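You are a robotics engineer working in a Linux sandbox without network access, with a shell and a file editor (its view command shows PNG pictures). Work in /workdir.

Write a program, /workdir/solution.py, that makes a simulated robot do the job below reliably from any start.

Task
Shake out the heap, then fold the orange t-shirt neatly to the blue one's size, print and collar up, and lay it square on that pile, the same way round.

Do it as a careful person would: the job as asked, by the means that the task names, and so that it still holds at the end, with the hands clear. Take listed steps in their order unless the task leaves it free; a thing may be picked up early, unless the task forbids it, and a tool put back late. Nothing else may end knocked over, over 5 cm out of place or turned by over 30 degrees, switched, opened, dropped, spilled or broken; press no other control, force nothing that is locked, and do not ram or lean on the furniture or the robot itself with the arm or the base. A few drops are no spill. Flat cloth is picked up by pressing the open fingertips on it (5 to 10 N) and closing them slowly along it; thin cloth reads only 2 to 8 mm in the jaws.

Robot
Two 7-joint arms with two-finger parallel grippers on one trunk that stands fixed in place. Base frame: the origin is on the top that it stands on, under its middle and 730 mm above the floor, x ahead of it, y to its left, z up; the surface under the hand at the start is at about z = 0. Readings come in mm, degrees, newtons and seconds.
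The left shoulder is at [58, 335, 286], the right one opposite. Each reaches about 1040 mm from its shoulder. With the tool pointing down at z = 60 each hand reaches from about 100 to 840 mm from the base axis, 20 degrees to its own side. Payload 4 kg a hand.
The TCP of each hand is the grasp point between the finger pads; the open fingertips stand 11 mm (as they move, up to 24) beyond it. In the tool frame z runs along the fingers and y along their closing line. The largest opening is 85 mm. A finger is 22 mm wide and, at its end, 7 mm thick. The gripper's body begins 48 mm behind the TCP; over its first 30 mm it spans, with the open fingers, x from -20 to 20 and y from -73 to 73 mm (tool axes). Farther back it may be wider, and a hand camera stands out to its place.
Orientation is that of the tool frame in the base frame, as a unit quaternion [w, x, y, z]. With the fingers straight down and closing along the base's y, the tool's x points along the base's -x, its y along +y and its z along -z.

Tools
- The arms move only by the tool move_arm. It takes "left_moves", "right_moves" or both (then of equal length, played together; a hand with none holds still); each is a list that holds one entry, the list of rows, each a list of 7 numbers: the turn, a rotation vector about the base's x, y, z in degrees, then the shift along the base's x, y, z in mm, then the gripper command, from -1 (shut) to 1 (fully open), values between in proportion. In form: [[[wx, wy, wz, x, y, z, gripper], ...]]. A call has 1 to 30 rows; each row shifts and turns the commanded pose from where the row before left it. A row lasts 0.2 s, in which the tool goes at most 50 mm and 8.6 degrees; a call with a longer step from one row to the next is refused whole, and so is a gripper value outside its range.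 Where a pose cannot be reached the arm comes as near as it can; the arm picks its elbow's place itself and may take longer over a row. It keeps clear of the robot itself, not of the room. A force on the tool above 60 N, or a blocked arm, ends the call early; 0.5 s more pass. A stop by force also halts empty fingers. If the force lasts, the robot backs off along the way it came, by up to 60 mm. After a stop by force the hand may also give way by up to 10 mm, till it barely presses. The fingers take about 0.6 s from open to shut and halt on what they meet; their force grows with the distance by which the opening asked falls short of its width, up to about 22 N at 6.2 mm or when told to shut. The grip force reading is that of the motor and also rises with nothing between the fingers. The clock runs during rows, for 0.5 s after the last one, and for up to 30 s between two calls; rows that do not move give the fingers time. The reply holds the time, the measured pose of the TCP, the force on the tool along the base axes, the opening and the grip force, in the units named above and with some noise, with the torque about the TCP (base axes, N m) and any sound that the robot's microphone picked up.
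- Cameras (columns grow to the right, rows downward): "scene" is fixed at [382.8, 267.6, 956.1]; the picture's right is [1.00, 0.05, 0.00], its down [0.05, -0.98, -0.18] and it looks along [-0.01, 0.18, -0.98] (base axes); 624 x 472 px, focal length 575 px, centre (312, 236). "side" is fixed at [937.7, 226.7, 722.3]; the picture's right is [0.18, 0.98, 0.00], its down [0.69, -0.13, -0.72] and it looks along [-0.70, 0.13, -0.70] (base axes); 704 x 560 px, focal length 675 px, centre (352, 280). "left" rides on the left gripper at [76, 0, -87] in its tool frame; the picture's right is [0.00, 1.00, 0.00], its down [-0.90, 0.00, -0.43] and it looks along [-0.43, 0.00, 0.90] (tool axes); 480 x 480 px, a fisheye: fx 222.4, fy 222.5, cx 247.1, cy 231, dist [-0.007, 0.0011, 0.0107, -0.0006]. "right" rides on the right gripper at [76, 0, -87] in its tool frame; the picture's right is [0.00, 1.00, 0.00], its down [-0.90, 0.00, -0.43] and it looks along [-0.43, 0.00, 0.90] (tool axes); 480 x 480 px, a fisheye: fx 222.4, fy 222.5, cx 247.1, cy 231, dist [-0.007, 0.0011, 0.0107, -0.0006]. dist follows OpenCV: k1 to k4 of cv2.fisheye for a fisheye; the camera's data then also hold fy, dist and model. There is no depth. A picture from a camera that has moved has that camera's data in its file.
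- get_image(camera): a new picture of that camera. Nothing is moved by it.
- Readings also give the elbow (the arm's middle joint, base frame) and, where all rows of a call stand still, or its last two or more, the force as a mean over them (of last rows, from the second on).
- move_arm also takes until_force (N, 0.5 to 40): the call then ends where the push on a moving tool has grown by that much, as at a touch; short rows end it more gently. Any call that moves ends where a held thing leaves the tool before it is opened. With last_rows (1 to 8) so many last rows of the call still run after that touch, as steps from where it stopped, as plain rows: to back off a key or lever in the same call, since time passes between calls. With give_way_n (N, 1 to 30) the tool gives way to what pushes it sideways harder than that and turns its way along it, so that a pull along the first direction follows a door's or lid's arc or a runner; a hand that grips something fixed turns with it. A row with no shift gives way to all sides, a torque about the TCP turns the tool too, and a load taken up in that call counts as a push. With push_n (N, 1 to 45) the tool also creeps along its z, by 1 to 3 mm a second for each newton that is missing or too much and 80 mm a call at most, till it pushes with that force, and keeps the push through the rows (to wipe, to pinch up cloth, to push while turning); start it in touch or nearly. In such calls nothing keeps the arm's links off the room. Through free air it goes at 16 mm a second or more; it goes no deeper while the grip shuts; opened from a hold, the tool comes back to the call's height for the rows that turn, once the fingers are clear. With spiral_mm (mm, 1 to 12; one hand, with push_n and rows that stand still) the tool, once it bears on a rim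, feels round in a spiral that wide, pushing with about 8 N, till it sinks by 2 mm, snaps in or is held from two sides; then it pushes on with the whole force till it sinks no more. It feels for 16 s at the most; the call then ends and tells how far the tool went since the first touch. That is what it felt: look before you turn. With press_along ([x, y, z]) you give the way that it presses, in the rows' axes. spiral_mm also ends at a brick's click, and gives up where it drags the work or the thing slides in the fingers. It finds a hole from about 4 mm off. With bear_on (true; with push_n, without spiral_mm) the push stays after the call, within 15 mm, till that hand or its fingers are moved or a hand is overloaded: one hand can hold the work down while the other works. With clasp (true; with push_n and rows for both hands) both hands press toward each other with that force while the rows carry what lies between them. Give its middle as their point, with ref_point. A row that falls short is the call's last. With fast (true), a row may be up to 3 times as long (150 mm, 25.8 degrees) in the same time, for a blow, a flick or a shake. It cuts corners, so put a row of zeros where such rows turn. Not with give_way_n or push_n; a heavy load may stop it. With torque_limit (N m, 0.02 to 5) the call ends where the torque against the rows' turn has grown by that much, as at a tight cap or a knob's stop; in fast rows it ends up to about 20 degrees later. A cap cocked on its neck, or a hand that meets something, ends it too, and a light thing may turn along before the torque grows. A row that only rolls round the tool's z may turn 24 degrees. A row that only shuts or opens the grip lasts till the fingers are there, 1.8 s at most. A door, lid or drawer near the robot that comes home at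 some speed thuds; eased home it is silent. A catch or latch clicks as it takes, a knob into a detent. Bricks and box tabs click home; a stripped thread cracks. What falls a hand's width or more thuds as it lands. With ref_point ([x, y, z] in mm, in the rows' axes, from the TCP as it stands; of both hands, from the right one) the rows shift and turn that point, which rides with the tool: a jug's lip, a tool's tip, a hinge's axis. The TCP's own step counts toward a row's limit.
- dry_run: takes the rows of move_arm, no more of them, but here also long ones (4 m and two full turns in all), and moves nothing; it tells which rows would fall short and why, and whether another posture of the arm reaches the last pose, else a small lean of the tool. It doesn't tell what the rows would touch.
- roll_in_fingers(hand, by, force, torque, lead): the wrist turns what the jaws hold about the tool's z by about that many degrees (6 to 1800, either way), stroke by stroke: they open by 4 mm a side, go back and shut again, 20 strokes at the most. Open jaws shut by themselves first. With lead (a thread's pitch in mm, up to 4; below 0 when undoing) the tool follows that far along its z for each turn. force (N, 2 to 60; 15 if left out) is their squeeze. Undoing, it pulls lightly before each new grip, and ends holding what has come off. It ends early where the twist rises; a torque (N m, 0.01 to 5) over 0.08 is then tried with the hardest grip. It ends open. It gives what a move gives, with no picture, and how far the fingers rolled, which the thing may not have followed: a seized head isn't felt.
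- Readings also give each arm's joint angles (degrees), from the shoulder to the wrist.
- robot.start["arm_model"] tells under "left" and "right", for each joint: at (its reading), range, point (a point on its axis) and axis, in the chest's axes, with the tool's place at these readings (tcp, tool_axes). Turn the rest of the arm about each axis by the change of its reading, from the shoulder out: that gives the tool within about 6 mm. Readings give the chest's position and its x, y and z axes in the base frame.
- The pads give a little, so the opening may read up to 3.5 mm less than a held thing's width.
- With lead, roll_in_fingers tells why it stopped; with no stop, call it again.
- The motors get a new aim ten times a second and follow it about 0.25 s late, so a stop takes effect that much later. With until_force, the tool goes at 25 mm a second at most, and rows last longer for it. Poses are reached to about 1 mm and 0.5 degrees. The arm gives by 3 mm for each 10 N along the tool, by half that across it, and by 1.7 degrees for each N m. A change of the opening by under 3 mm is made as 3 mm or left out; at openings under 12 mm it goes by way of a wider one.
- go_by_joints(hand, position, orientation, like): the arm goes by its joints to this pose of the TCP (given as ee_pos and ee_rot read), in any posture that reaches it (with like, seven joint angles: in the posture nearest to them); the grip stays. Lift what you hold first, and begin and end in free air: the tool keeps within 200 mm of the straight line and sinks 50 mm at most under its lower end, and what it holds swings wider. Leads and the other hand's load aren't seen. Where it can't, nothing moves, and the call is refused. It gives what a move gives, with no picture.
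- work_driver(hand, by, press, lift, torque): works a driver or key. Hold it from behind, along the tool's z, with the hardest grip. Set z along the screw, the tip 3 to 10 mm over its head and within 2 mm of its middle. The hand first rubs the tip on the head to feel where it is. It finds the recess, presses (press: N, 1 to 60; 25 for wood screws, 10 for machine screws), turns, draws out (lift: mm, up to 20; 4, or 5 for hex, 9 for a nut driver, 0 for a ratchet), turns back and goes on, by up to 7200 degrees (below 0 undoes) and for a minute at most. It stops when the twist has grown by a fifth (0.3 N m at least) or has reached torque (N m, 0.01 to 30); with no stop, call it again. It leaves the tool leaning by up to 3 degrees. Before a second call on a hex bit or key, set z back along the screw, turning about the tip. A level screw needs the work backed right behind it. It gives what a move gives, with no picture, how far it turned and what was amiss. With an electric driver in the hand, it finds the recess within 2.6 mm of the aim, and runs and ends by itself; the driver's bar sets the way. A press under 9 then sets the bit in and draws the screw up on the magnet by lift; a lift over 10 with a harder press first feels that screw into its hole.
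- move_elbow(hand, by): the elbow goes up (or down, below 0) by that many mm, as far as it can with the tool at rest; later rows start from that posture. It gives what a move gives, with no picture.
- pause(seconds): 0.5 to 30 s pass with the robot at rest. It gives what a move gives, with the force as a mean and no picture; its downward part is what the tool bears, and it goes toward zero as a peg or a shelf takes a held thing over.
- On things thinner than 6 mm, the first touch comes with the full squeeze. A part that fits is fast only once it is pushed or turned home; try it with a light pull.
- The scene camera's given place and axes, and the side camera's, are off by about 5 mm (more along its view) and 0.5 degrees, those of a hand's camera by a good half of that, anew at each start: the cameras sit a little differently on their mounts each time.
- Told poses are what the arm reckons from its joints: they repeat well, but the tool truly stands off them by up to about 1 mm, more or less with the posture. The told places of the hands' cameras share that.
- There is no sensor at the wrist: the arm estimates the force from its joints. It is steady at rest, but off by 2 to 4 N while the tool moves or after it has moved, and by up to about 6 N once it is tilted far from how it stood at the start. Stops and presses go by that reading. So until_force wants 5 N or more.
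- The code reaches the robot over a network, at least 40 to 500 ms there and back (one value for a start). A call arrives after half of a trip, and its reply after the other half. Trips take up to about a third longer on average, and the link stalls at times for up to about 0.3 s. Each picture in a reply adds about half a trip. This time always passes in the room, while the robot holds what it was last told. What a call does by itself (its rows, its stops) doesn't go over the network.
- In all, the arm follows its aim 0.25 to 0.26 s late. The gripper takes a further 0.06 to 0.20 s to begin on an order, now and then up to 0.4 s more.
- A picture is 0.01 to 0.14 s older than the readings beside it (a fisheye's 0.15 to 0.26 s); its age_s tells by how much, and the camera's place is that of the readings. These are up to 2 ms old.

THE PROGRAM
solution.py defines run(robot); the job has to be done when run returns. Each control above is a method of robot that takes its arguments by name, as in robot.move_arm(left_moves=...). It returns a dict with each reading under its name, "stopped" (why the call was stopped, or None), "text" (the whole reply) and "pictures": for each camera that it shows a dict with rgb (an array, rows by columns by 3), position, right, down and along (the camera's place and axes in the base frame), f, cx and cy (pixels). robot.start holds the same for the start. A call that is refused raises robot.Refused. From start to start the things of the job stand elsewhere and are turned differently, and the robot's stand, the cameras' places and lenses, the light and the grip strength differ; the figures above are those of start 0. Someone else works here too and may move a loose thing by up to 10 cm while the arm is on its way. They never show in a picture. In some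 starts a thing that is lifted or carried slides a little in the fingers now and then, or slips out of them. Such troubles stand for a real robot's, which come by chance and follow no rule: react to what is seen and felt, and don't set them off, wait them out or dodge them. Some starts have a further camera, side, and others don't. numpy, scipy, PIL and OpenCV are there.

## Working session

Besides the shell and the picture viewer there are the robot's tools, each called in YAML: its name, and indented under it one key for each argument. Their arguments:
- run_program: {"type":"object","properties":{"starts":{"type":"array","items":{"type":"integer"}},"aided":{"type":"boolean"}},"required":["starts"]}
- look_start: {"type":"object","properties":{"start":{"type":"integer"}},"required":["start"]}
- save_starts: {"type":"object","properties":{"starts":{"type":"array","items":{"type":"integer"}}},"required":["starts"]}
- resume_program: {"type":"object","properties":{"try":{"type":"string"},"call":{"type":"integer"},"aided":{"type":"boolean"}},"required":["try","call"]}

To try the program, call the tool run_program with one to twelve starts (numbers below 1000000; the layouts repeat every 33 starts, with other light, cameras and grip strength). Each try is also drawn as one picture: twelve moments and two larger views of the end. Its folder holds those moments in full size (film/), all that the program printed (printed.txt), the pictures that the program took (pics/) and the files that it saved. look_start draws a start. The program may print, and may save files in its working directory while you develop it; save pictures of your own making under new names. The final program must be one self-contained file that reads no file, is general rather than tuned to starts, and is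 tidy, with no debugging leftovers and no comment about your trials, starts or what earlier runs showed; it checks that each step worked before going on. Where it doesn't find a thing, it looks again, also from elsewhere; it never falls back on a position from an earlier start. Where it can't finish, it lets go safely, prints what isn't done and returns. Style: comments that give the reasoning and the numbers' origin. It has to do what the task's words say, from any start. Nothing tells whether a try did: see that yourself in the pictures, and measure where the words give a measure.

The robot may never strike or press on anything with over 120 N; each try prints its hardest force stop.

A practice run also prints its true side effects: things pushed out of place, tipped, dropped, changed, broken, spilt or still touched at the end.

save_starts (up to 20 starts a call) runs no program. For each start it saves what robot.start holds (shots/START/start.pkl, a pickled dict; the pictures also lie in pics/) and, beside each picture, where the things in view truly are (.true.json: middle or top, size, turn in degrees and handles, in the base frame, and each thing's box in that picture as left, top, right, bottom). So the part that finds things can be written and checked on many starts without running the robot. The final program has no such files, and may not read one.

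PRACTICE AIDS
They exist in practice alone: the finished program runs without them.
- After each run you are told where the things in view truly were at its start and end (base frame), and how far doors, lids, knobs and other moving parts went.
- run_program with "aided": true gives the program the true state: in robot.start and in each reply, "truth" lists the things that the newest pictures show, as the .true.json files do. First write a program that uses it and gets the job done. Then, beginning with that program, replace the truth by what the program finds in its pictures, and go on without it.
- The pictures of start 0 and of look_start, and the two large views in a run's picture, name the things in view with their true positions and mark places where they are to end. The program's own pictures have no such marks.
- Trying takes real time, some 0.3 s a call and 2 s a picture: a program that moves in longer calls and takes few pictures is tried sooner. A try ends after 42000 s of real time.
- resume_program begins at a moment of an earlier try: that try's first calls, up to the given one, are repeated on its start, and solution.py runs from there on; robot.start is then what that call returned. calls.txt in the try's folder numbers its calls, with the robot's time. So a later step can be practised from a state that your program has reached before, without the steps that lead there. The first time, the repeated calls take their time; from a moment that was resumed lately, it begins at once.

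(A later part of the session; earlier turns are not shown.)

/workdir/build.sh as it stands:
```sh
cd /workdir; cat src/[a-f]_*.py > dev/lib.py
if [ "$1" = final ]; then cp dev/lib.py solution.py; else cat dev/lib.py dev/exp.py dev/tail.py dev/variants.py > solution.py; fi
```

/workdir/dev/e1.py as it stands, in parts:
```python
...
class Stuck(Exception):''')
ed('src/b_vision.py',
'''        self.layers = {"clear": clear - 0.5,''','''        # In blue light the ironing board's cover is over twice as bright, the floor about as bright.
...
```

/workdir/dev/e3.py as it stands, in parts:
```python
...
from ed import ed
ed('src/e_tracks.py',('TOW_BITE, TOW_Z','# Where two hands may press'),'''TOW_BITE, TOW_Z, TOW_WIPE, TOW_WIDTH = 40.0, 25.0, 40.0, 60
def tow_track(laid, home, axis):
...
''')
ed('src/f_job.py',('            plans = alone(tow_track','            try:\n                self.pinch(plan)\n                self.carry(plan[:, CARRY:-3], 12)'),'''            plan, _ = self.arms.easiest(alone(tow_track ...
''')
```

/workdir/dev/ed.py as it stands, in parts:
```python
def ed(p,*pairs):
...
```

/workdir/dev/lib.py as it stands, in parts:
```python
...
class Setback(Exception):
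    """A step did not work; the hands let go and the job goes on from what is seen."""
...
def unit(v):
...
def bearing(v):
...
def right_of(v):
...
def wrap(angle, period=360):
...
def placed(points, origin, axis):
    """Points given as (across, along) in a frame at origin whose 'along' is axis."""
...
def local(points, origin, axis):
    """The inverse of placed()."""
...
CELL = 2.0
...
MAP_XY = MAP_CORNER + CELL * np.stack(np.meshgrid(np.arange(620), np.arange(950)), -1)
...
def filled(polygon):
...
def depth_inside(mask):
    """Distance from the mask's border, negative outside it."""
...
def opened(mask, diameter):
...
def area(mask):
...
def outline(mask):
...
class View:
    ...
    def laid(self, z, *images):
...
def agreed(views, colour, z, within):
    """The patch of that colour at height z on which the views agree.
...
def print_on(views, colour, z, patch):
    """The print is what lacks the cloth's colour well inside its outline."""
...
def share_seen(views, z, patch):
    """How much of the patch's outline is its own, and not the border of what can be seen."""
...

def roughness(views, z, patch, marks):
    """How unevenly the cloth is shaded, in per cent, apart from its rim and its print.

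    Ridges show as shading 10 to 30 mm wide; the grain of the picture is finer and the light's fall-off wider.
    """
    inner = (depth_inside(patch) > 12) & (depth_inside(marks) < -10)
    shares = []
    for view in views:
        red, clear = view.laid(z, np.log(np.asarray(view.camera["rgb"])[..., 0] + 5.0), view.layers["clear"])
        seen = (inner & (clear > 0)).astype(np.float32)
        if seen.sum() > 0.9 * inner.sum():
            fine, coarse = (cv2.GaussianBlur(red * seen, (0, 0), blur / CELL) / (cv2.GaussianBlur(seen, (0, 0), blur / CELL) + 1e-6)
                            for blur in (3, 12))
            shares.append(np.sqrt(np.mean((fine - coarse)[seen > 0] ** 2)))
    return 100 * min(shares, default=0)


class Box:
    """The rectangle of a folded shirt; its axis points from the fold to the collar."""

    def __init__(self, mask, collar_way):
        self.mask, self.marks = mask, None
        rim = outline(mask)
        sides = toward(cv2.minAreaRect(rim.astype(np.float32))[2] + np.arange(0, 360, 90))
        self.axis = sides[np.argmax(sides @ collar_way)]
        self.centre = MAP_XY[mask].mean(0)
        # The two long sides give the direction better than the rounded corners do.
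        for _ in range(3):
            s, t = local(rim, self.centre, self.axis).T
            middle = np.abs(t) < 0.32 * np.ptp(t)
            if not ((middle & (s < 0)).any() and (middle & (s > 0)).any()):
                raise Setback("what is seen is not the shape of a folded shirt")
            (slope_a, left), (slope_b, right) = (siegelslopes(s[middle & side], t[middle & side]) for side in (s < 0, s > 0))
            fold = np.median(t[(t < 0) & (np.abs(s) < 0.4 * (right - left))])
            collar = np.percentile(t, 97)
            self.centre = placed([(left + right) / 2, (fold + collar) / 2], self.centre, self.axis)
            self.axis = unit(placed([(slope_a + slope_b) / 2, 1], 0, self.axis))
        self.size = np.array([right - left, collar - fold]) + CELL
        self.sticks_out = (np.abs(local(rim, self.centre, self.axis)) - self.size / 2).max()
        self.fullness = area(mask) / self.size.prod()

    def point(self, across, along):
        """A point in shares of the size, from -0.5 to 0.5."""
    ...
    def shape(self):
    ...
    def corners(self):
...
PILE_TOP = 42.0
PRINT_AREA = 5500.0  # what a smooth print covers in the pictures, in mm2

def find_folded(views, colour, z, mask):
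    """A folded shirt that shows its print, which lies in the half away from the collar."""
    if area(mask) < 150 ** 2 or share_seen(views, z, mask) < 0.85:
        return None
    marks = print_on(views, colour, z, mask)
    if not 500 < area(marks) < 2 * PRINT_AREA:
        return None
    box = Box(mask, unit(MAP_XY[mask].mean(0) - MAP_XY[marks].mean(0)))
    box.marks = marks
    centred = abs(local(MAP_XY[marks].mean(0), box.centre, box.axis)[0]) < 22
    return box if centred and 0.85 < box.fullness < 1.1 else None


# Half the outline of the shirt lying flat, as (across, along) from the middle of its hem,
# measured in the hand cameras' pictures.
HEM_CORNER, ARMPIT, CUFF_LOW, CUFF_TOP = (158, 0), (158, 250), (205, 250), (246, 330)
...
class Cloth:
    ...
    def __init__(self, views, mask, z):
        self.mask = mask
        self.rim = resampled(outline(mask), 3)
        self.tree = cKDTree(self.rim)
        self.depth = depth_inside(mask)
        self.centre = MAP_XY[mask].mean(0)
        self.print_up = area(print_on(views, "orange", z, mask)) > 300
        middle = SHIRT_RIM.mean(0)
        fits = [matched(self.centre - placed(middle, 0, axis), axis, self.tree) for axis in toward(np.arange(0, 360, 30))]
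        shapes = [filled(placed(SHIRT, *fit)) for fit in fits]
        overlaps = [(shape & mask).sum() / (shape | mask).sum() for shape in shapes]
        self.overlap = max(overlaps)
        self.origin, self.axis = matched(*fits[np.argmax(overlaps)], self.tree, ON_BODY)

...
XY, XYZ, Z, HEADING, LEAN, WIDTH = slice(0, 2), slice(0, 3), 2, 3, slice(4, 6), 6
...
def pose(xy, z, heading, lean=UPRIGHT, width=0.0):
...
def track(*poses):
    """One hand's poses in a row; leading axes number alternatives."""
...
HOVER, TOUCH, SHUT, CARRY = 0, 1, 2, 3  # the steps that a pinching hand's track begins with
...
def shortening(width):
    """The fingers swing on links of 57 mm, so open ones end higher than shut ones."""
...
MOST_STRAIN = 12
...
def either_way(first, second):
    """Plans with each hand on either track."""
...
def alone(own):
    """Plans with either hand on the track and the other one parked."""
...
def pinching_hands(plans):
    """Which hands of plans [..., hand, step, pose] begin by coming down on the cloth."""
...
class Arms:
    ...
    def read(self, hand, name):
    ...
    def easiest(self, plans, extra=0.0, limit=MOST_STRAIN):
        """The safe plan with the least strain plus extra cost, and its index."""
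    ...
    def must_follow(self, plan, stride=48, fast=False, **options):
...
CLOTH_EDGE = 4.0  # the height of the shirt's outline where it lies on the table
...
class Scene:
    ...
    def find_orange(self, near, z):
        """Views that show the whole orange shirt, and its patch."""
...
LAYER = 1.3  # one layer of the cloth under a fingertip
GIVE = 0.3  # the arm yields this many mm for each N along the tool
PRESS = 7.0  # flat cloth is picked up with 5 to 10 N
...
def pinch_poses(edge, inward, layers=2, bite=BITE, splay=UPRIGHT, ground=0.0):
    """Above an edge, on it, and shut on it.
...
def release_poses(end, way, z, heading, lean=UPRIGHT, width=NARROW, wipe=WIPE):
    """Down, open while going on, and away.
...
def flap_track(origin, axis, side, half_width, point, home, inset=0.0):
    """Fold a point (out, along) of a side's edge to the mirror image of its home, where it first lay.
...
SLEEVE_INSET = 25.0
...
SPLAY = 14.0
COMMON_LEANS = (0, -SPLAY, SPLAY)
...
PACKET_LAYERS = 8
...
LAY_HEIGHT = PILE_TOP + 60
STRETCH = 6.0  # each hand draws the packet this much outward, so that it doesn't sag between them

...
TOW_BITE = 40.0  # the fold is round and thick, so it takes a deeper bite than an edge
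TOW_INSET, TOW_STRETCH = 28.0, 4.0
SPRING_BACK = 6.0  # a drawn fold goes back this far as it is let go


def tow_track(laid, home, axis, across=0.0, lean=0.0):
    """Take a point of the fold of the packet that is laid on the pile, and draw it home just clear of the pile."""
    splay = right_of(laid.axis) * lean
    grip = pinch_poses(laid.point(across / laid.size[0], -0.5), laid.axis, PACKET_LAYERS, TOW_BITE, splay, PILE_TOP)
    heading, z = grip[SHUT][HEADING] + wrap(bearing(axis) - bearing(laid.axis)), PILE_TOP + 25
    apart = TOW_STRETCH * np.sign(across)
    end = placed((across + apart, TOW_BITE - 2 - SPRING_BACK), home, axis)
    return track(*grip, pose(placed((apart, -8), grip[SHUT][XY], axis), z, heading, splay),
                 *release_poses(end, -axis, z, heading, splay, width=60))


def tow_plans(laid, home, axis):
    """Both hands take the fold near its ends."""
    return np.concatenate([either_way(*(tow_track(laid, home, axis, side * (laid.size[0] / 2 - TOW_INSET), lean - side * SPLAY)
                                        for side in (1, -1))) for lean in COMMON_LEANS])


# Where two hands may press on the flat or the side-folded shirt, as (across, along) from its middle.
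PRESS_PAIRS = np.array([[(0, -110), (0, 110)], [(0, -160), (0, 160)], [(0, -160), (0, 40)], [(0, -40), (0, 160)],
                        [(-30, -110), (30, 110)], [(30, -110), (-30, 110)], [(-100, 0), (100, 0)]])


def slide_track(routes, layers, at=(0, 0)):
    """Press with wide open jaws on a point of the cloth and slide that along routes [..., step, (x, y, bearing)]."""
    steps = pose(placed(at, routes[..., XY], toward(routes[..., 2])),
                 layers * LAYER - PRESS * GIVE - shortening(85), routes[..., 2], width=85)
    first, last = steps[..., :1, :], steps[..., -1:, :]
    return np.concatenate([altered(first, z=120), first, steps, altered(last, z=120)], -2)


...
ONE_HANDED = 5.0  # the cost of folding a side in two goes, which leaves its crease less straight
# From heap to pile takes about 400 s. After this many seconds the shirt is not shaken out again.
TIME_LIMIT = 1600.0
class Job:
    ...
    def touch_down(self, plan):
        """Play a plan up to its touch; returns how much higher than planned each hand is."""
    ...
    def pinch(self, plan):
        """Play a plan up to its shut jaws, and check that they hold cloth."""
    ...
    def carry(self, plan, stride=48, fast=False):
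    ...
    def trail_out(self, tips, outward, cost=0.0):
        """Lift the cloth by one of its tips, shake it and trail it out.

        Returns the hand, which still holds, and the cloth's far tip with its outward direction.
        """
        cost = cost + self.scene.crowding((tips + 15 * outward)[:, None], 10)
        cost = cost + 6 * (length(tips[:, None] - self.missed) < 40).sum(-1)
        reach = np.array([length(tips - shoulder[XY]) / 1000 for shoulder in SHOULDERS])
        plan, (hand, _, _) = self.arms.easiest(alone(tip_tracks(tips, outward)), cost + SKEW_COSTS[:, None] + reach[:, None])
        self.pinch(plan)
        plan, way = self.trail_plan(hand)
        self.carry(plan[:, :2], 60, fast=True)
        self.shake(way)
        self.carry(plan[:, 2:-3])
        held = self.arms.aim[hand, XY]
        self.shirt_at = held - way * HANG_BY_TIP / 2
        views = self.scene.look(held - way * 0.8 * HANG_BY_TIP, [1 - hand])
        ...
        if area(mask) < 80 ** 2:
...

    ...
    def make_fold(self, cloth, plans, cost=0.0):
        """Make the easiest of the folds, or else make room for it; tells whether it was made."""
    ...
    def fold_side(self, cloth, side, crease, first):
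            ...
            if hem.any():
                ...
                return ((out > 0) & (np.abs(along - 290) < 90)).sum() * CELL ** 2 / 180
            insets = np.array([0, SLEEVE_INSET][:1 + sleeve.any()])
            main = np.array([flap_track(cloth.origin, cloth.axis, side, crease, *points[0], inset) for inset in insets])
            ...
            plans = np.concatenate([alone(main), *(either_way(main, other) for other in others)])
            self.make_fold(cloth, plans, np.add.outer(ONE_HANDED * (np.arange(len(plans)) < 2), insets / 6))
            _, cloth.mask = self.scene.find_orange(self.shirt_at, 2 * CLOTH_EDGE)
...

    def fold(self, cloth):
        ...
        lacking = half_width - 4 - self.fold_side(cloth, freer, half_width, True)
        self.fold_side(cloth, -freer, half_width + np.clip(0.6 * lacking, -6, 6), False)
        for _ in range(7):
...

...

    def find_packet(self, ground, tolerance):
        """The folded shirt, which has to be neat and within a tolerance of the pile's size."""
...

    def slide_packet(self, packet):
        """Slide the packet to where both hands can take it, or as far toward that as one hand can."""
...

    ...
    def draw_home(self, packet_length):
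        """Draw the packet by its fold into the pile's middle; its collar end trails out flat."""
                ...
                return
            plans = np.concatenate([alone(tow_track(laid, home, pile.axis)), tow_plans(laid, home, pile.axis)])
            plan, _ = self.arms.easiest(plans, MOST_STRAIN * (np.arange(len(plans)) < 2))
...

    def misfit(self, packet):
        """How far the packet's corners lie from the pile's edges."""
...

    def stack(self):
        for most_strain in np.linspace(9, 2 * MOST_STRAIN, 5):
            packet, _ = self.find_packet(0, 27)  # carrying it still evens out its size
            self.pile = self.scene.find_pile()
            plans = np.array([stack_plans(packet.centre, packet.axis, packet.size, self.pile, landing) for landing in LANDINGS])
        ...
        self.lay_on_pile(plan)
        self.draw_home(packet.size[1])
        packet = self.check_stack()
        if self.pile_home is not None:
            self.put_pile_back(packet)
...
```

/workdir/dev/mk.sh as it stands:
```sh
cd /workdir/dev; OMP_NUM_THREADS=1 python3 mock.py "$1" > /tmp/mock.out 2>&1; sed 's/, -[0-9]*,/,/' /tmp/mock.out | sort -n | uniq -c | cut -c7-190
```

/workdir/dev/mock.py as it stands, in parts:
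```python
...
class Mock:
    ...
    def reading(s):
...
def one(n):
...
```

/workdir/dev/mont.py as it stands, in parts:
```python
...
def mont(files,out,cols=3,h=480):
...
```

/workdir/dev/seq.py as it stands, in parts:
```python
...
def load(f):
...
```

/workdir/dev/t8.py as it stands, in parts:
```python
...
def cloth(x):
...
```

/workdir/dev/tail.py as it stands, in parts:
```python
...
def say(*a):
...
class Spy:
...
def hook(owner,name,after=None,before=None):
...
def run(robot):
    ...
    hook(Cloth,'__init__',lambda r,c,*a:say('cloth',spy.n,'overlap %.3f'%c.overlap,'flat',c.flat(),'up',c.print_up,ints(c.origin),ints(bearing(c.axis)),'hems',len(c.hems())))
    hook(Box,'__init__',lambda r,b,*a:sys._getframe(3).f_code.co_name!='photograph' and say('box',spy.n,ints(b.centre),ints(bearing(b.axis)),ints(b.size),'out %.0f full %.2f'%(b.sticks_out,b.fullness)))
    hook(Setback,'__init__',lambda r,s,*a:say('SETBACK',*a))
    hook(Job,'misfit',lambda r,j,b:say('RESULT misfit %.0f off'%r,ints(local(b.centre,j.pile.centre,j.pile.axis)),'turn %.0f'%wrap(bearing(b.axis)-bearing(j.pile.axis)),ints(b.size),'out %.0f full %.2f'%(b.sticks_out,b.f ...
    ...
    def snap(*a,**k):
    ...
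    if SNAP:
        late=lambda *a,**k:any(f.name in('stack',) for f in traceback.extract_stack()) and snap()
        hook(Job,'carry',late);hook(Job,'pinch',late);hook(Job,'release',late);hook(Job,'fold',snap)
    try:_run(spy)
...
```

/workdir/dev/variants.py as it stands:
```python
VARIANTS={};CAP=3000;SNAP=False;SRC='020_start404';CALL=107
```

View /workdir/dev/m.png

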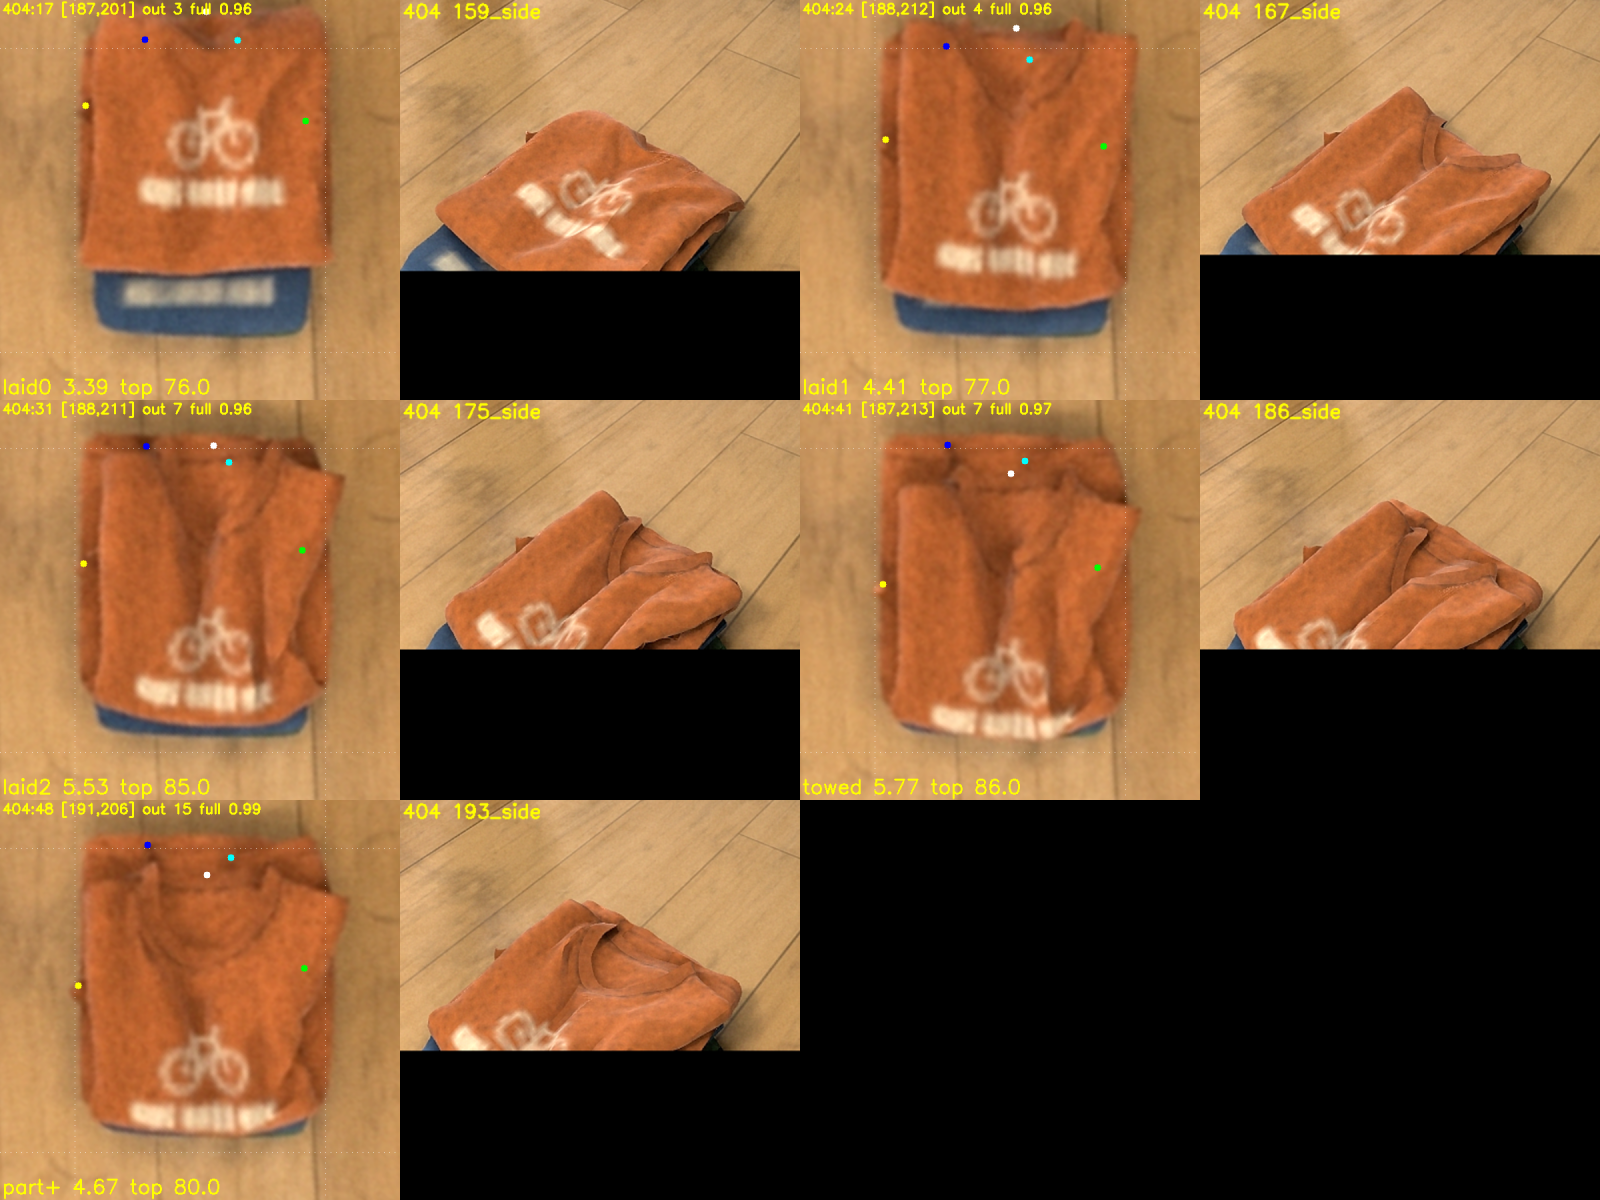

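```bash
cd /workdir/dev; cat > ft3.py <<'E'
import pickle,sys,numpy as np,cv2
from scipy import ndimage as N
from show import mont
P=[p for p in pickle.load(open('ft.pkl','rb')) if p['name'][-1] in sys.argv[1]]
X,Y=np.meshgrid(np.arange(-134,135,2.),np.arange(134,-135,-2.))
for p in P:
    M=p['M'];r=[]
    inner=(N.distance_transform_edt(M)>6)&(N.distance_transform_edt(~p['pr'])>5)&(np.hypot(X,Y-p['size'][1]/2)>60)
    for I in p['I']:
        a=np.log(I[...,0]+5);f=lambda s:N.gaussian_filter(a*inner,s)/(N.gaussian_filter(inner*1.,s)+1e-6)
        r.append(np.sqrt(np.mean((f(1.5)-f(6))[inner]**2)))
    p['rough']=1000*min(r);p['asym']=(M^M[:,::-1]).sum()*4/2
P.sort(key=lambda p:p[sys.argv[2]]);ims=[]
for p in P:
    I=p['I'][0];a=cv2.resize(np.clip(I*(215/np.percentile(I,97)),0,255).astype(np.uint8)[...,::-1],(405,405),interpolation=cv2.INTER_CUBIC)
    cv2.putText(a,'%s %dx%d r%d a%d'%(p['name'],*p['size'],p['rough'],p['asym']),(3,22),0,.8,(0,255,255),2)
    cv2.putText(a,'f%.2f p%d o%d'%(p['full'],p['area']/100,p['out']),(3,398),0,.8,(0,255,255),2);ims.append(a)
mont(ims,'m.png',8,235)
E
OMP_NUM_THREADS=1 python3 ft.py 019 020 | tail -3; OMP_NUM_THREADS=1 python3 ft3.py P rough
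```

```text
none 379 P
none 381 P
50
```

View /workdir/dev/m.png

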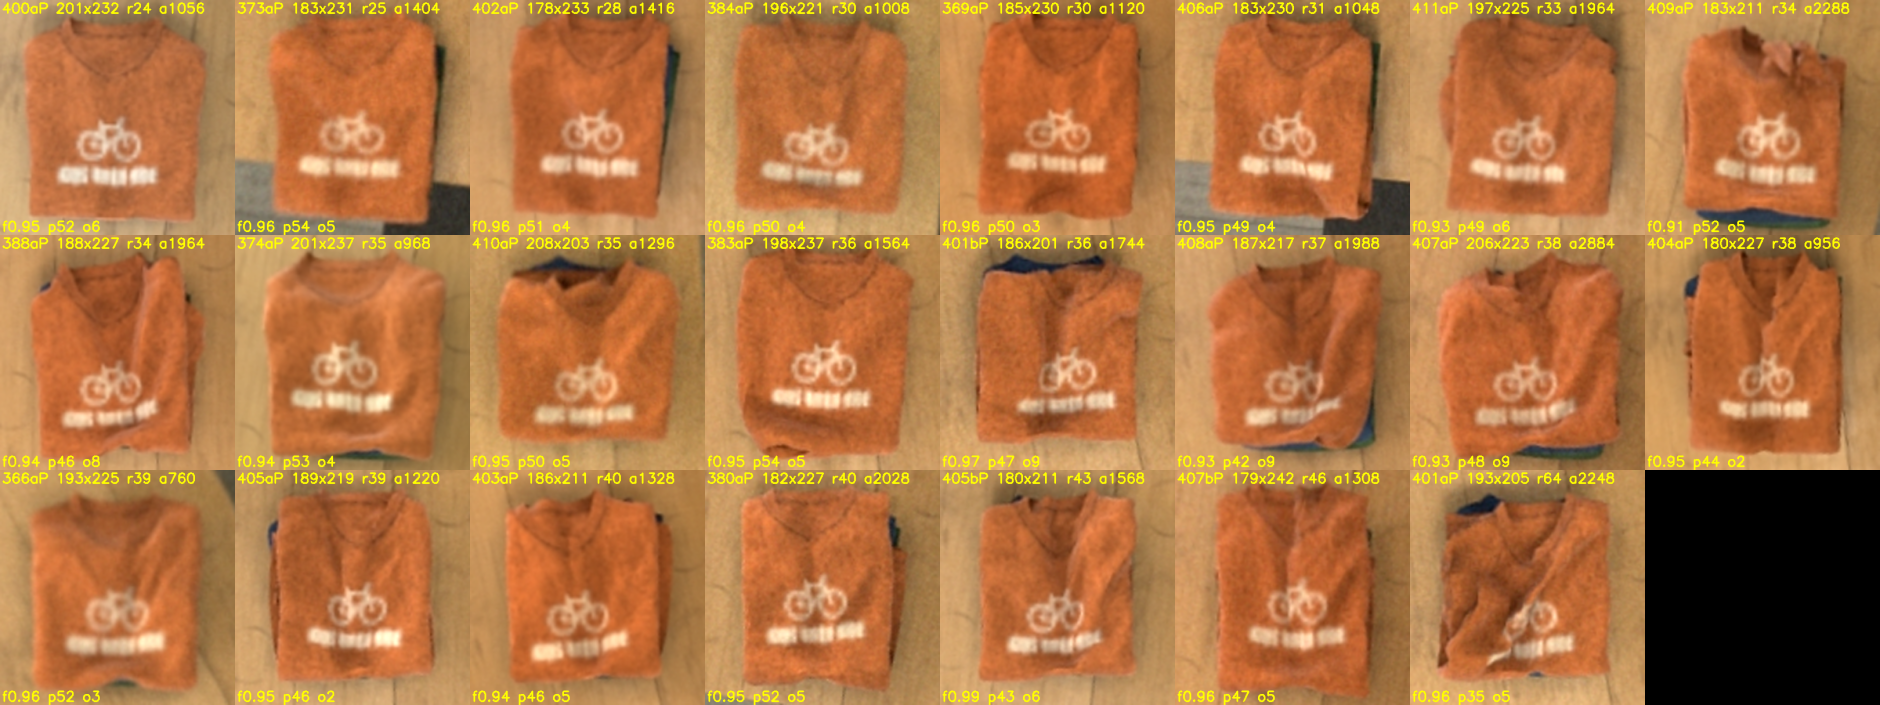

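```bash
cd /workdir/dev; python3 - <<'E'
from ed import ed
ed('src/b_vision.py',
("def roughness(views","class Box:"),"",
"self.mask, self.marks = mask, None","self.mask = mask",
("def find_folded(","# Half the outline"),
'''class Packet(Box):
    """A folded shirt that shows its print, which lies in the half away from the collar."""

    def __init__(self, views, z, mask, marks):
        self.views, self.z, self.marks = views, z, marks
        self.print_at = MAP_XY[marks].mean(0)
        super().__init__(mask, unit(MAP_XY[mask].mean(0) - self.print_at))

    def roughness(self):
        """How unevenly the top is shaded, in per cent: under 3.7 if smooth, over 4.5 with ridges or a crumpled collar.

        Ridges show as shading 10 to 30 mm wide; the picture's grain is finer and the light's fall-off wider.
        """
        inner = ((depth_inside(self.mask) > 11) & (depth_inside(self.marks) < -9)).astype(np.float32)
        spreads = []
        for view in self.views:
            # The top bulges about 8 mm above the outline.
            red, clear = view.laid(self.z + 8, np.log(np.asarray(view.camera["rgb"])[..., 0] + 5.0), view.layers["clear"])
            seen = inner * (clear > 0)
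            if seen.sum() > inner.sum() / 2:
                fine, coarse = (cv2.GaussianBlur(red * seen, (0, 0), blur / CELL)[seen > 0]
                                / cv2.GaussianBlur(seen, (0, 0), blur / CELL)[seen > 0] for blur in (3, 12))
                spreads.append(100 * np.sqrt(np.mean((fine - coarse) ** 2)))
        return min(spreads, default=0)


def find_folded(views, colour, z, mask):
    if area(mask) < 150 ** 2 or share_seen(views, z, mask) < 0.85:
        return None
    marks = print_on(views, colour, z, mask)
    if not 500 < area(marks) < 2 * PRINT_AREA:
        return None
    packet = Packet(views, z, mask, marks)
    centred = abs(local(packet.print_at, packet.centre, packet.axis)[0]) < 22
    return packet if centred and 0.85 < packet.fullness < 1.1 else None


''')
ed('src/e_tracks.py',"STRETCH = 6.0  #","STRETCH = 9.0  #",
("TOW_INSET, TOW_STRETCH","# Where two hands may press"),
'''SPRING_BACK = 6.0  # a drawn fold goes back this far as it is let go


def tow_plans(laid, home, axis):
    """Take the fold of the packet that is laid on the pile, and draw it home just clear of the pile.

    In the first two plans one hand takes its middle. In the others both take it near its
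    ends and part by 8 mm, which keeps the top from sinking into a groove.
    """
    def hand_track(side, lean):
        across, splay = side * (laid.size[0] / 2 - 28), right_of(laid.axis) * (lean - side * SPLAY)
        grip = pinch_poses(laid.point(across / laid.size[0], -0.5), laid.axis, PACKET_LAYERS, TOW_BITE, splay, PILE_TOP)
        heading, z = grip[SHUT][HEADING] + wrap(bearing(axis) - bearing(laid.axis)), PILE_TOP + 25
        end = placed((across + 4 * side, TOW_BITE - 2 - SPRING_BACK), home, axis)
        return track(*grip, pose(placed((4 * side, -8), grip[SHUT][XY], axis), z, heading, splay),
                     *release_poses(end, -axis, z, heading, splay, width=60))

    return np.concatenate([alone(hand_track(0, 0)),
                           *(either_way(hand_track(1, lean), hand_track(-1, lean)) for lean in COMMON_LEANS)])


def smoothing_track(packet, along):
    """Press on the middle line of the packet on the pile and open the jaws, which draws a groove out to both sides.

    A stroke in one direction would drag the top half off the one under it.
    """
    pressed = PILE_TOP + 6 * LAYER - PRESS * GIVE  # there the sides don't quite meet, so it is thinner
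    steps = (PILE_TOP + 120, 25), (pressed - shortening(25), 25), (pressed + 1 - shortening(85), 85), (PILE_TOP + 90, 85)
    return track(*(pose(packet.point(0, along), z, bearing(packet.axis), width=width) for z, width in steps))


''')
ed('src/f_job.py',
("            insets = np.array([0, SLEEVE_INSET]","            self.make_fold(cloth, plans, np.add"),
'''            # Pinched close to the body, a sleeve pushes the side in instead of turning it over.
            insets = np.array([0, np.clip(points[0][0][0] - CUFF_LOW[0], 0, SLEEVE_INSET)][:1 + sleeve.any()])
            # A side that is folded in two goes comes to lie 5 mm farther out.
            single, main = (np.array([flap_track(cloth.origin, cloth.axis, side, at, *points[0], inset) for inset in insets])
                            for at in (crease - 5, crease))
            others = [flap_track(cloth.origin, cloth.axis, side, crease, *pair) for pair in points[1:]]
            plans = np.concatenate([alone(single), *(either_way(main, other) for other in others)])
''',
"np.clip(0.6 * lacking, -6, 6)","np.clip(0.6 * lacking, -6, 3)",
("    def find_packet(","    def slide_packet"),
'''    def limit(self, strict, loose):
        """Limits allow for the cameras' error while there is ample time to fold anew, and ease as it runs out."""
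        return np.interp(self.arms.reading["time"] / TIME_LIMIT, (0.4, 0.85), (strict, loose))

    def find_packet(self, ground, tolerance):
        """The folded shirt, which has to be within a tolerance of the pile's size, with nothing sticking out."""
        z = ground + 3 * CLOTH_EDGE
        views, mask = self.scene.find_orange(self.shirt_at, z)
        packet = find_folded(views, "orange", z, mask)
        if not packet or packet.sticks_out > MOST_OUT or np.abs(packet.size - self.pile.size).max() > tolerance:
            raise Setback("the shirt is not folded to size")
        return packet

''',
("            plans = np.concatenate([alone(tow_track","            try:\n                self.pinch(plan)\n                self.carry(plan[:, CARRY:-3], 12)"),
'''            plans = tow_plans(laid, home, pile.axis)
            plan, _ = self.arms.easiest(plans, MOST_STRAIN * (pinching_hands(plans).sum(-1) == 1))
''',
("    def misfit(","    def stack(self):"),
'''    def smooth(self):
        """Take the groove out of the top, first under the collar and then across the print."""
        for along in (0.12, -0.15):
            packet = self.find_packet(PILE_TOP, MOST_OFF)
            if packet.roughness() < 3.7:
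                return
            with contextlib.suppress(NoRoom):
                plan, _ = self.arms.easiest(alone(smoothing_track(packet, along)))
                plan[:, SHUT, Z] += self.touch_down(plan)
                self.arms.must_follow(plan[:, SHUT:], (3, 30))

    def misfit(self, packet):
        """How far the packet's corners lie from the pile's edges."""
        return np.abs(local(packet.corners(), self.pile.centre, self.pile.axis) - self.pile.shape()).max()

    def check_top(self):
        """The shirt on the pile, which has to be neat and to hide the blue one."""
        packet = self.find_packet(PILE_TOP, self.limit(MOST_OFF - 6, MOST_OFF))
        # The pile may have been moved since it was last seen. The first 15 mm of it that stand out lie in shade.
        bare = opened(agreed(packet.views, "blue", PILE_TOP - 6, depth_inside(packet.mask) > -30), 12) & self.scene.table
        if (bare & (depth_inside(filled(packet.corners())) < -10)).any():
            raise Setback("the folded shirt does not cover the pile")
        # On a smooth top the print's middle is 150 to 160 mm from the collar's end.
        if (packet.point(0, 0.5) - packet.print_at) @ packet.axis < 143:
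            raise Setback("the collar end is tucked under")
        # With its round corners and sloping shoulders a good packet fills 95 per cent of its rectangle.
        if packet.fullness < self.limit(0.925, 0.89) or packet.sticks_out > self.limit(MOST_OUT - 3, MOST_OUT):
            raise Setback("the folded shirt is out of square")
        if area(packet.marks) < 0.72 * PRINT_AREA or packet.roughness() > self.limit(4.5, 6):
            raise Setback("the top is not smooth")
        return packet

    def check_stack(self):
        packet = self.check_top()
        if self.misfit(packet) > self.limit(MOST_OFF - 5, MOST_OFF):
            raise Setback("the folded shirt does not lie square on the pile")
        return packet

''',
"            packet, _ = self.find_packet(0, 27)  # carrying it still evens out its size\n",
'''            # Carrying the packet still evens out its size and its shoulders, but not a pleat.
            packet = self.find_packet(0, MOST_OFF + 2)
            if packet.roughness() > self.limit(5.2, 7):
                raise Setback("the folded shirt has a pleat")
''',
"        self.draw_home(packet.size[1])\n","        self.draw_home(packet.size[1])\n        self.smooth()\n",
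"# From heap to pile takes","MOST_OFF, MOST_OUT = 25.0, 15.0  # the task's limits for size and edges, and for what sticks out\n# From heap to pile takes")
ed('dev/tail.py',"sys._getframe(3).f_code.co_name!='photograph'","'photograph' not in [sys._getframe(k).f_code.co_name for k in (3,4)]",
"    hook(Setback,'__init__'","    hook(Packet,'roughness',lambda r,b:say('rough',spy.n,'%.2f'%r,'print %d'%area(b.marks)))\n    hook(Setback,'__init__'",
"for f in traceback.extract_stack()) and snap()\n        hook(Job,'carry',late);hook(Job,'pinch',late);hook(Job,'release',late);hook(Job,'fold',snap)",
"for f in traceback.extract_stack()) and snap()\n        hook(Job,'find_packet',snap);hook(Job,'lay_on_pile',snap)")
E
: > exp.py; echo "VARIANTS={};CAP=400;SNAP=False" > variants.py; cd ..; sh build.sh; python3 -m pyflakes dev/lib.py 2>&1 | head; grep -n "find_packet\|tow_track" src/*.py; cd dev; cat > ck.py <<'E'
import re,glob
from fs import *
for d in sorted(glob.glob('../runs/020_start*')):
    n=int(re.findall(r'box (\d+)',open(d+'/log.txt').read())[-1]);D=load(d+'/look_%03d.pkl'%n);M=L.agreed(D['V'],'orange',54,D['table']);B=L.find_folded(D['V'],'orange',54,M)
    print(d[-3:],B and '%.2f %.3f'%(B.roughness(),B.fullness),end='; ')
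E
OMP_NUM_THREADS=1 python3 ck.py; sh mk.sh "[0,4]"
```

```text
python3.13: No module named pyflakes
src/f_job.py:516:    def find_packet(self, ground, tolerance):
src/f_job.py:564:            packet = self.find_packet(PILE_TOP, MOST_OFF)
src/f_job.py:578:        packet = self.find_packet(PILE_TOP, self.limit(MOST_OFF - 6, MOST_OFF))
src/f_job.py:602:            packet = self.find_packet(0, MOST_OFF + 2)
400 2.73 0.947; 401 4.09 0.974; 402 2.96 0.957; 403 4.36 0.944; 404 4.49 0.946; 405 4.94 0.988; 406 3.35 0.957; 407 4.93 0.958; 408 4.16 0.933; 409 5.51 0.914; 410 5.17 0.951; 411 3.41 0.933; 1 0 (45, 465, 760) t207 cpu78 lay_b:6/24 fold_:4/9 make_:0/5 stack-:NO71 slide:0/13 stack[0,0]:2/2 draw_:2/14 OK [0. 0.]
1 4 (45, 365, 803) t217 cpu87 lay_b:1/46 make_:0/2 make_:0/6 stack-:NO273 slide:0/11 stack[1,2]:4/5 draw_:2/14 OK [0. 0.]
```

```bash
cd /workdir; grep -n "def smooth" -A12 src/f_job.py | head -5; sh dev/mk.sh "[5,16,10,26]"
```

```text
561:    def smooth(self):
562-        """Take the groove out of the top, first under the collar and then across the print."""
563-        for along in (0.12, -0.15):
564-            packet = self.find_packet(PILE_TOP, MOST_OFF)
565-            if packet.roughness() < 3.7:
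2 Starting over: the folded shirt does not cover the pile.
1 5 (0, 415, 812) t206 cpu64 lay_b:1/12 make_:0/1 fold[5]:11/11 stack-:NO75 slide:0/13 stack[0,2]:5/5 FAIL [0. 0.]
1 10 (-45, 415, 719) t237 cpu80 push_:0/0 lay_b:7/39 fold_:3/8 make_:2/38 fold[8]:11/11 stack-:NO17 slide:0/9 stack[0,0]:3/3 draw_:2/14 push_:0/0 OK [ 7. -6.]
1 16 (0, 415, 756) t194 cpu53 stack-:NO80 slide:0/14 stack[0,6]:6/6 FAIL [0. 0.]
1 26 (45, 465, 818) t211 cpu68 lay_b:6/17 fold_:2/7 make_:0/4 stack-:NO76 slide:0/13 stack[0,4]:2/2 draw_:2/14 OK [0. 0.]
```

```bash
cd /workdir/dev; ls mock* | head; sed -n '90,120p' mock.py | cut -c1-260; f=$(ls -d mock*/*16* 2>/dev/null | head -1); echo $f; grep -v "#" $f/log.txt | tail -32 | cut -c1-170
```

```text
mock.py
        for poly,h,c in((s.table,0,(170,128,80)),(L.placed(box*(90,110),*s.B),36,(55,75,95)),(L.placed(box*(60,12)-(0,80),*s.B),40,(200,190,170)),(s.cloth,z,(165,88,45)),(s.print,z,(200,170,130)),(s.board,131,(190,200,200))):
            if poly is not None:
                q=L.resampled(poly,5);cv2.fillPoly(im,[np.rint(v.project(np.c_[q,np.full(len(q),h)])[0]*8).astype(np.int32)],c,cv2.LINE_8,3)
        p['rgb']=im;return {'pictures':{camera:p},'stopped':None,'text':''}
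def stop(*a): raise L.Halt()
def one(n):
    from mont import mont
    d=f'/tmp/mock/000_start{n}';os.makedirs(d,exist_ok=True);os.chdir(d);os.system('rm -f *')
    m=Mock(n%33,n//33%2==1,[(0,0),(0,-150),(-250,0),(0,-100)][n//66]);t=time.time();L.TIME_LIMIT=330;L.Job.let_go=stop;L.run(m)
    im=np.full((330,330,3),255,np.uint8);px=lambda q:np.rint(np.c_[165-q[:,1]/4.5,270-q[:,0]/4.5]).astype(np.int32)
    cv2.fillPoly(im,[px(m.table)],(190,220,235));cv2.fillPoly(im,[px(L.placed(np.array([(-1,-1),(1,-1),(1,1),(-1,1)])*(94,114),*m.B))],(200,100,0))
    cv2.fillPoly(im,[px(m.board)],(255,220,200))
    for b in((60,330),(60,-330),(0,0)):cv2.circle(im,tuple(map(int,px(np.array([b]))[0])),10,(0,0,0),-1)
    for q,c in zip(m.trace,[(0,160,0),(200,0,200)]+[(0,0,255)]*9):cv2.polylines(im,[px(q)],True,c)
    cv2.putText(im,str(n),(3,15),0,.5,(0,0,0));cv2.imwrite('plan.png',im)
    cs=[l.split()[1][:5]+(l.split()[2] if l.split()[1] in('stack','fold') else '')+':'+l.split()[3]+('*' if l.split()[1][:4]=='fold' and l.split()[2][1:2] in('2','3') else '') for l in open('log.txt') if l.startswith('plan') and ('NO' in l or l.split()[1][:4]!
    print(n,m.dim,'t%.0f cpu%.0f'%(m.t,time.time()-t),*cs,*[l for l in open('log.txt') if 'Error' in l],flush=True)
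if __name__=='__main__':
    from multiprocessing import Pool
    ns=eval(sys.argv[1]);Pool(2,maxtasksperchild=1).map(one,ns,1)
    from mont import mont
    mont([cv2.imread(f'/tmp/mock/000_start{n}/plan.png') for n in ns][:36],'/workdir/dev/m.png',6,280)
grep: /log.txt: No such file or directory
```

```bash
grep -v "#" /tmp/mock/000_start16/log.txt | tail -22 | cut -c1-170; echo; grep -v "#" /tmp/mock/000_start26/log.txt | grep -A3 "plan draw_home" | cut -c1-170
```

```text
plan look [0,10] 1/1
80 find_orange.look [8] t 172.1 real 49 | [507,229] z403.0 F[0,0,0] w45.0 | [520,44] z393.4 F[0,0,0] w45.0 
box 82 [548,220] 166 [187,223] out 0 full 0.99
plan draw_home [2] 3/3
83 pinch.touch_down [15] t 176.5 real 49 | [663,265] z115.3 F[0,0,0] w50.0 | [628,126] z115.3 F[0,0,0] w50.0 
84 pinch.touch_down [10] t 179.3 real 49 | [663,265] z67.3 F[0,0,7] w50.0 | [628,126] z67.3 F[0,0,7] w50.0 
85 draw_home.pinch [7] t 181.5 real 49 | [641,270] z71.1 F[0,0,7] w4 | [606,132] z71.1 F[0,0,7] w4 
86 draw_home.carry [5] t 183.3 real 49 | [675,266] z90.6 F[0,0,0] w4 | [639,120] z90.6 F[0,0,0] w4 
87 draw_home.release [13] t 186.7 real 49 | [726,254] z180.6 F[0,0,0] w60.00000000000001 | [688,106] z180.2 F[0,0,0] w60.00000000000001 
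plan look [0,10] 0/1
88 find_orange.look [12] t 189.9 real 50 | [507,229] z403.0 F[0,0,0] w45.0 | [520,44] z393.4 F[0,0,0] w45.0 
box 90 [622,201] 166 [187,223] out 1 full 1.00
plan look [0,10] 0/1
91 find_orange.look [2] t 191.7 real 51 | [507,229] z403.0 F[0,0,0] w45.0 | [520,44] z393.4 F[0,0,0] w45.0 
box 93 [623,201] -14 [187,223] out 1 full 1.00
rough 93 0.00 print 6164
plan look [0,10] 0/1
94 find_orange.look [2] t 193.5 real 52 | [507,229] z403.0 F[0,0,0] w45.0 | [520,44] z393.4 F[0,0,0] w45.0 
box 96 [623,201] -14 [187,223] out 1 full 1.00
SETBACK the folded shirt does not cover the pile
HALT
END t 193.5 None None

plan draw_home [0] 2/14
89 pinch.touch_down [13] t 193.5 real 65 | [338,556] z114.3 F[0,0,0] w50.0 | [400,-490] z384.3 F[0,0,0] w45.0 
90 pinch.touch_down [10] t 196.3 real 65 | [338,556] z66.3 F[0,0,7] w50.0 | [400,-490] z384.3 F[0,0,0] w45.0 
91 draw_home.pinch [7] t 198.5 real 65 | [317,545] z70.1 F[0,0,7] w4 | [400,-490] z384.3 F[0,0,0] w45.0 
```

```bash
cd /workdir; printf 'VARIANTS={};CAP=400;SNAP=False\nPacket.roughness=lambda s:4.0\n' > dev/variants.py; sh build.sh; sh dev/mk.sh "[0,22]"; grep -v "#" /tmp/mock/000_start0/log.txt | grep -A4 "plan smooth" | cut -c1-150 | head -6; cat > dev/variants.py <<'E'
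VARIANTS={};CAP=8400;SNAP=True
_logged=run
def run(robot):
    _logged(robot);raise RuntimeError("experiment build, not a solution")
E
sh build.sh; rm -rf dev/src_025; cp -r src dev/src_025
```

```text
1 0 (45, 465, 760) t230 cpu69 lay_b:6/24 fold_:4/9 make_:0/5 stack-:NO71 slide:0/13 stack[0,0]:2/2 draw_:2/14 OK [0. 0.]
1 22 (45, 465, 813) t234 cpu69 lay_b:6/17 fold_:2/7 make_:0/5 stack-:NO76 slide:0/13 stack[1,0]:3/3 draw_:2/14 OK [0. 0.]
plan smooth [0] 0/0
100 smooth.touch_down [13] t 209.1 real 68 | [262,454] z120.0 F[0,0,0] w25.0 | [400,-490] z384.3 F[0,0,0] w45.0 
101 smooth.touch_down [10] t 211.9 real 68 | [262,454] z72.0 F[0,0,7] w25.0 | [400,-490] z384.3 F[0,0,0] w45.0 
102 stack.smooth [9] t 214.5 real 68 | [261,453] z156.3 F[0,0,0] w85.0 | [400,-490] z384.3 F[0,0,0] w45.0 
plan look [0,11] 0/1
--
```

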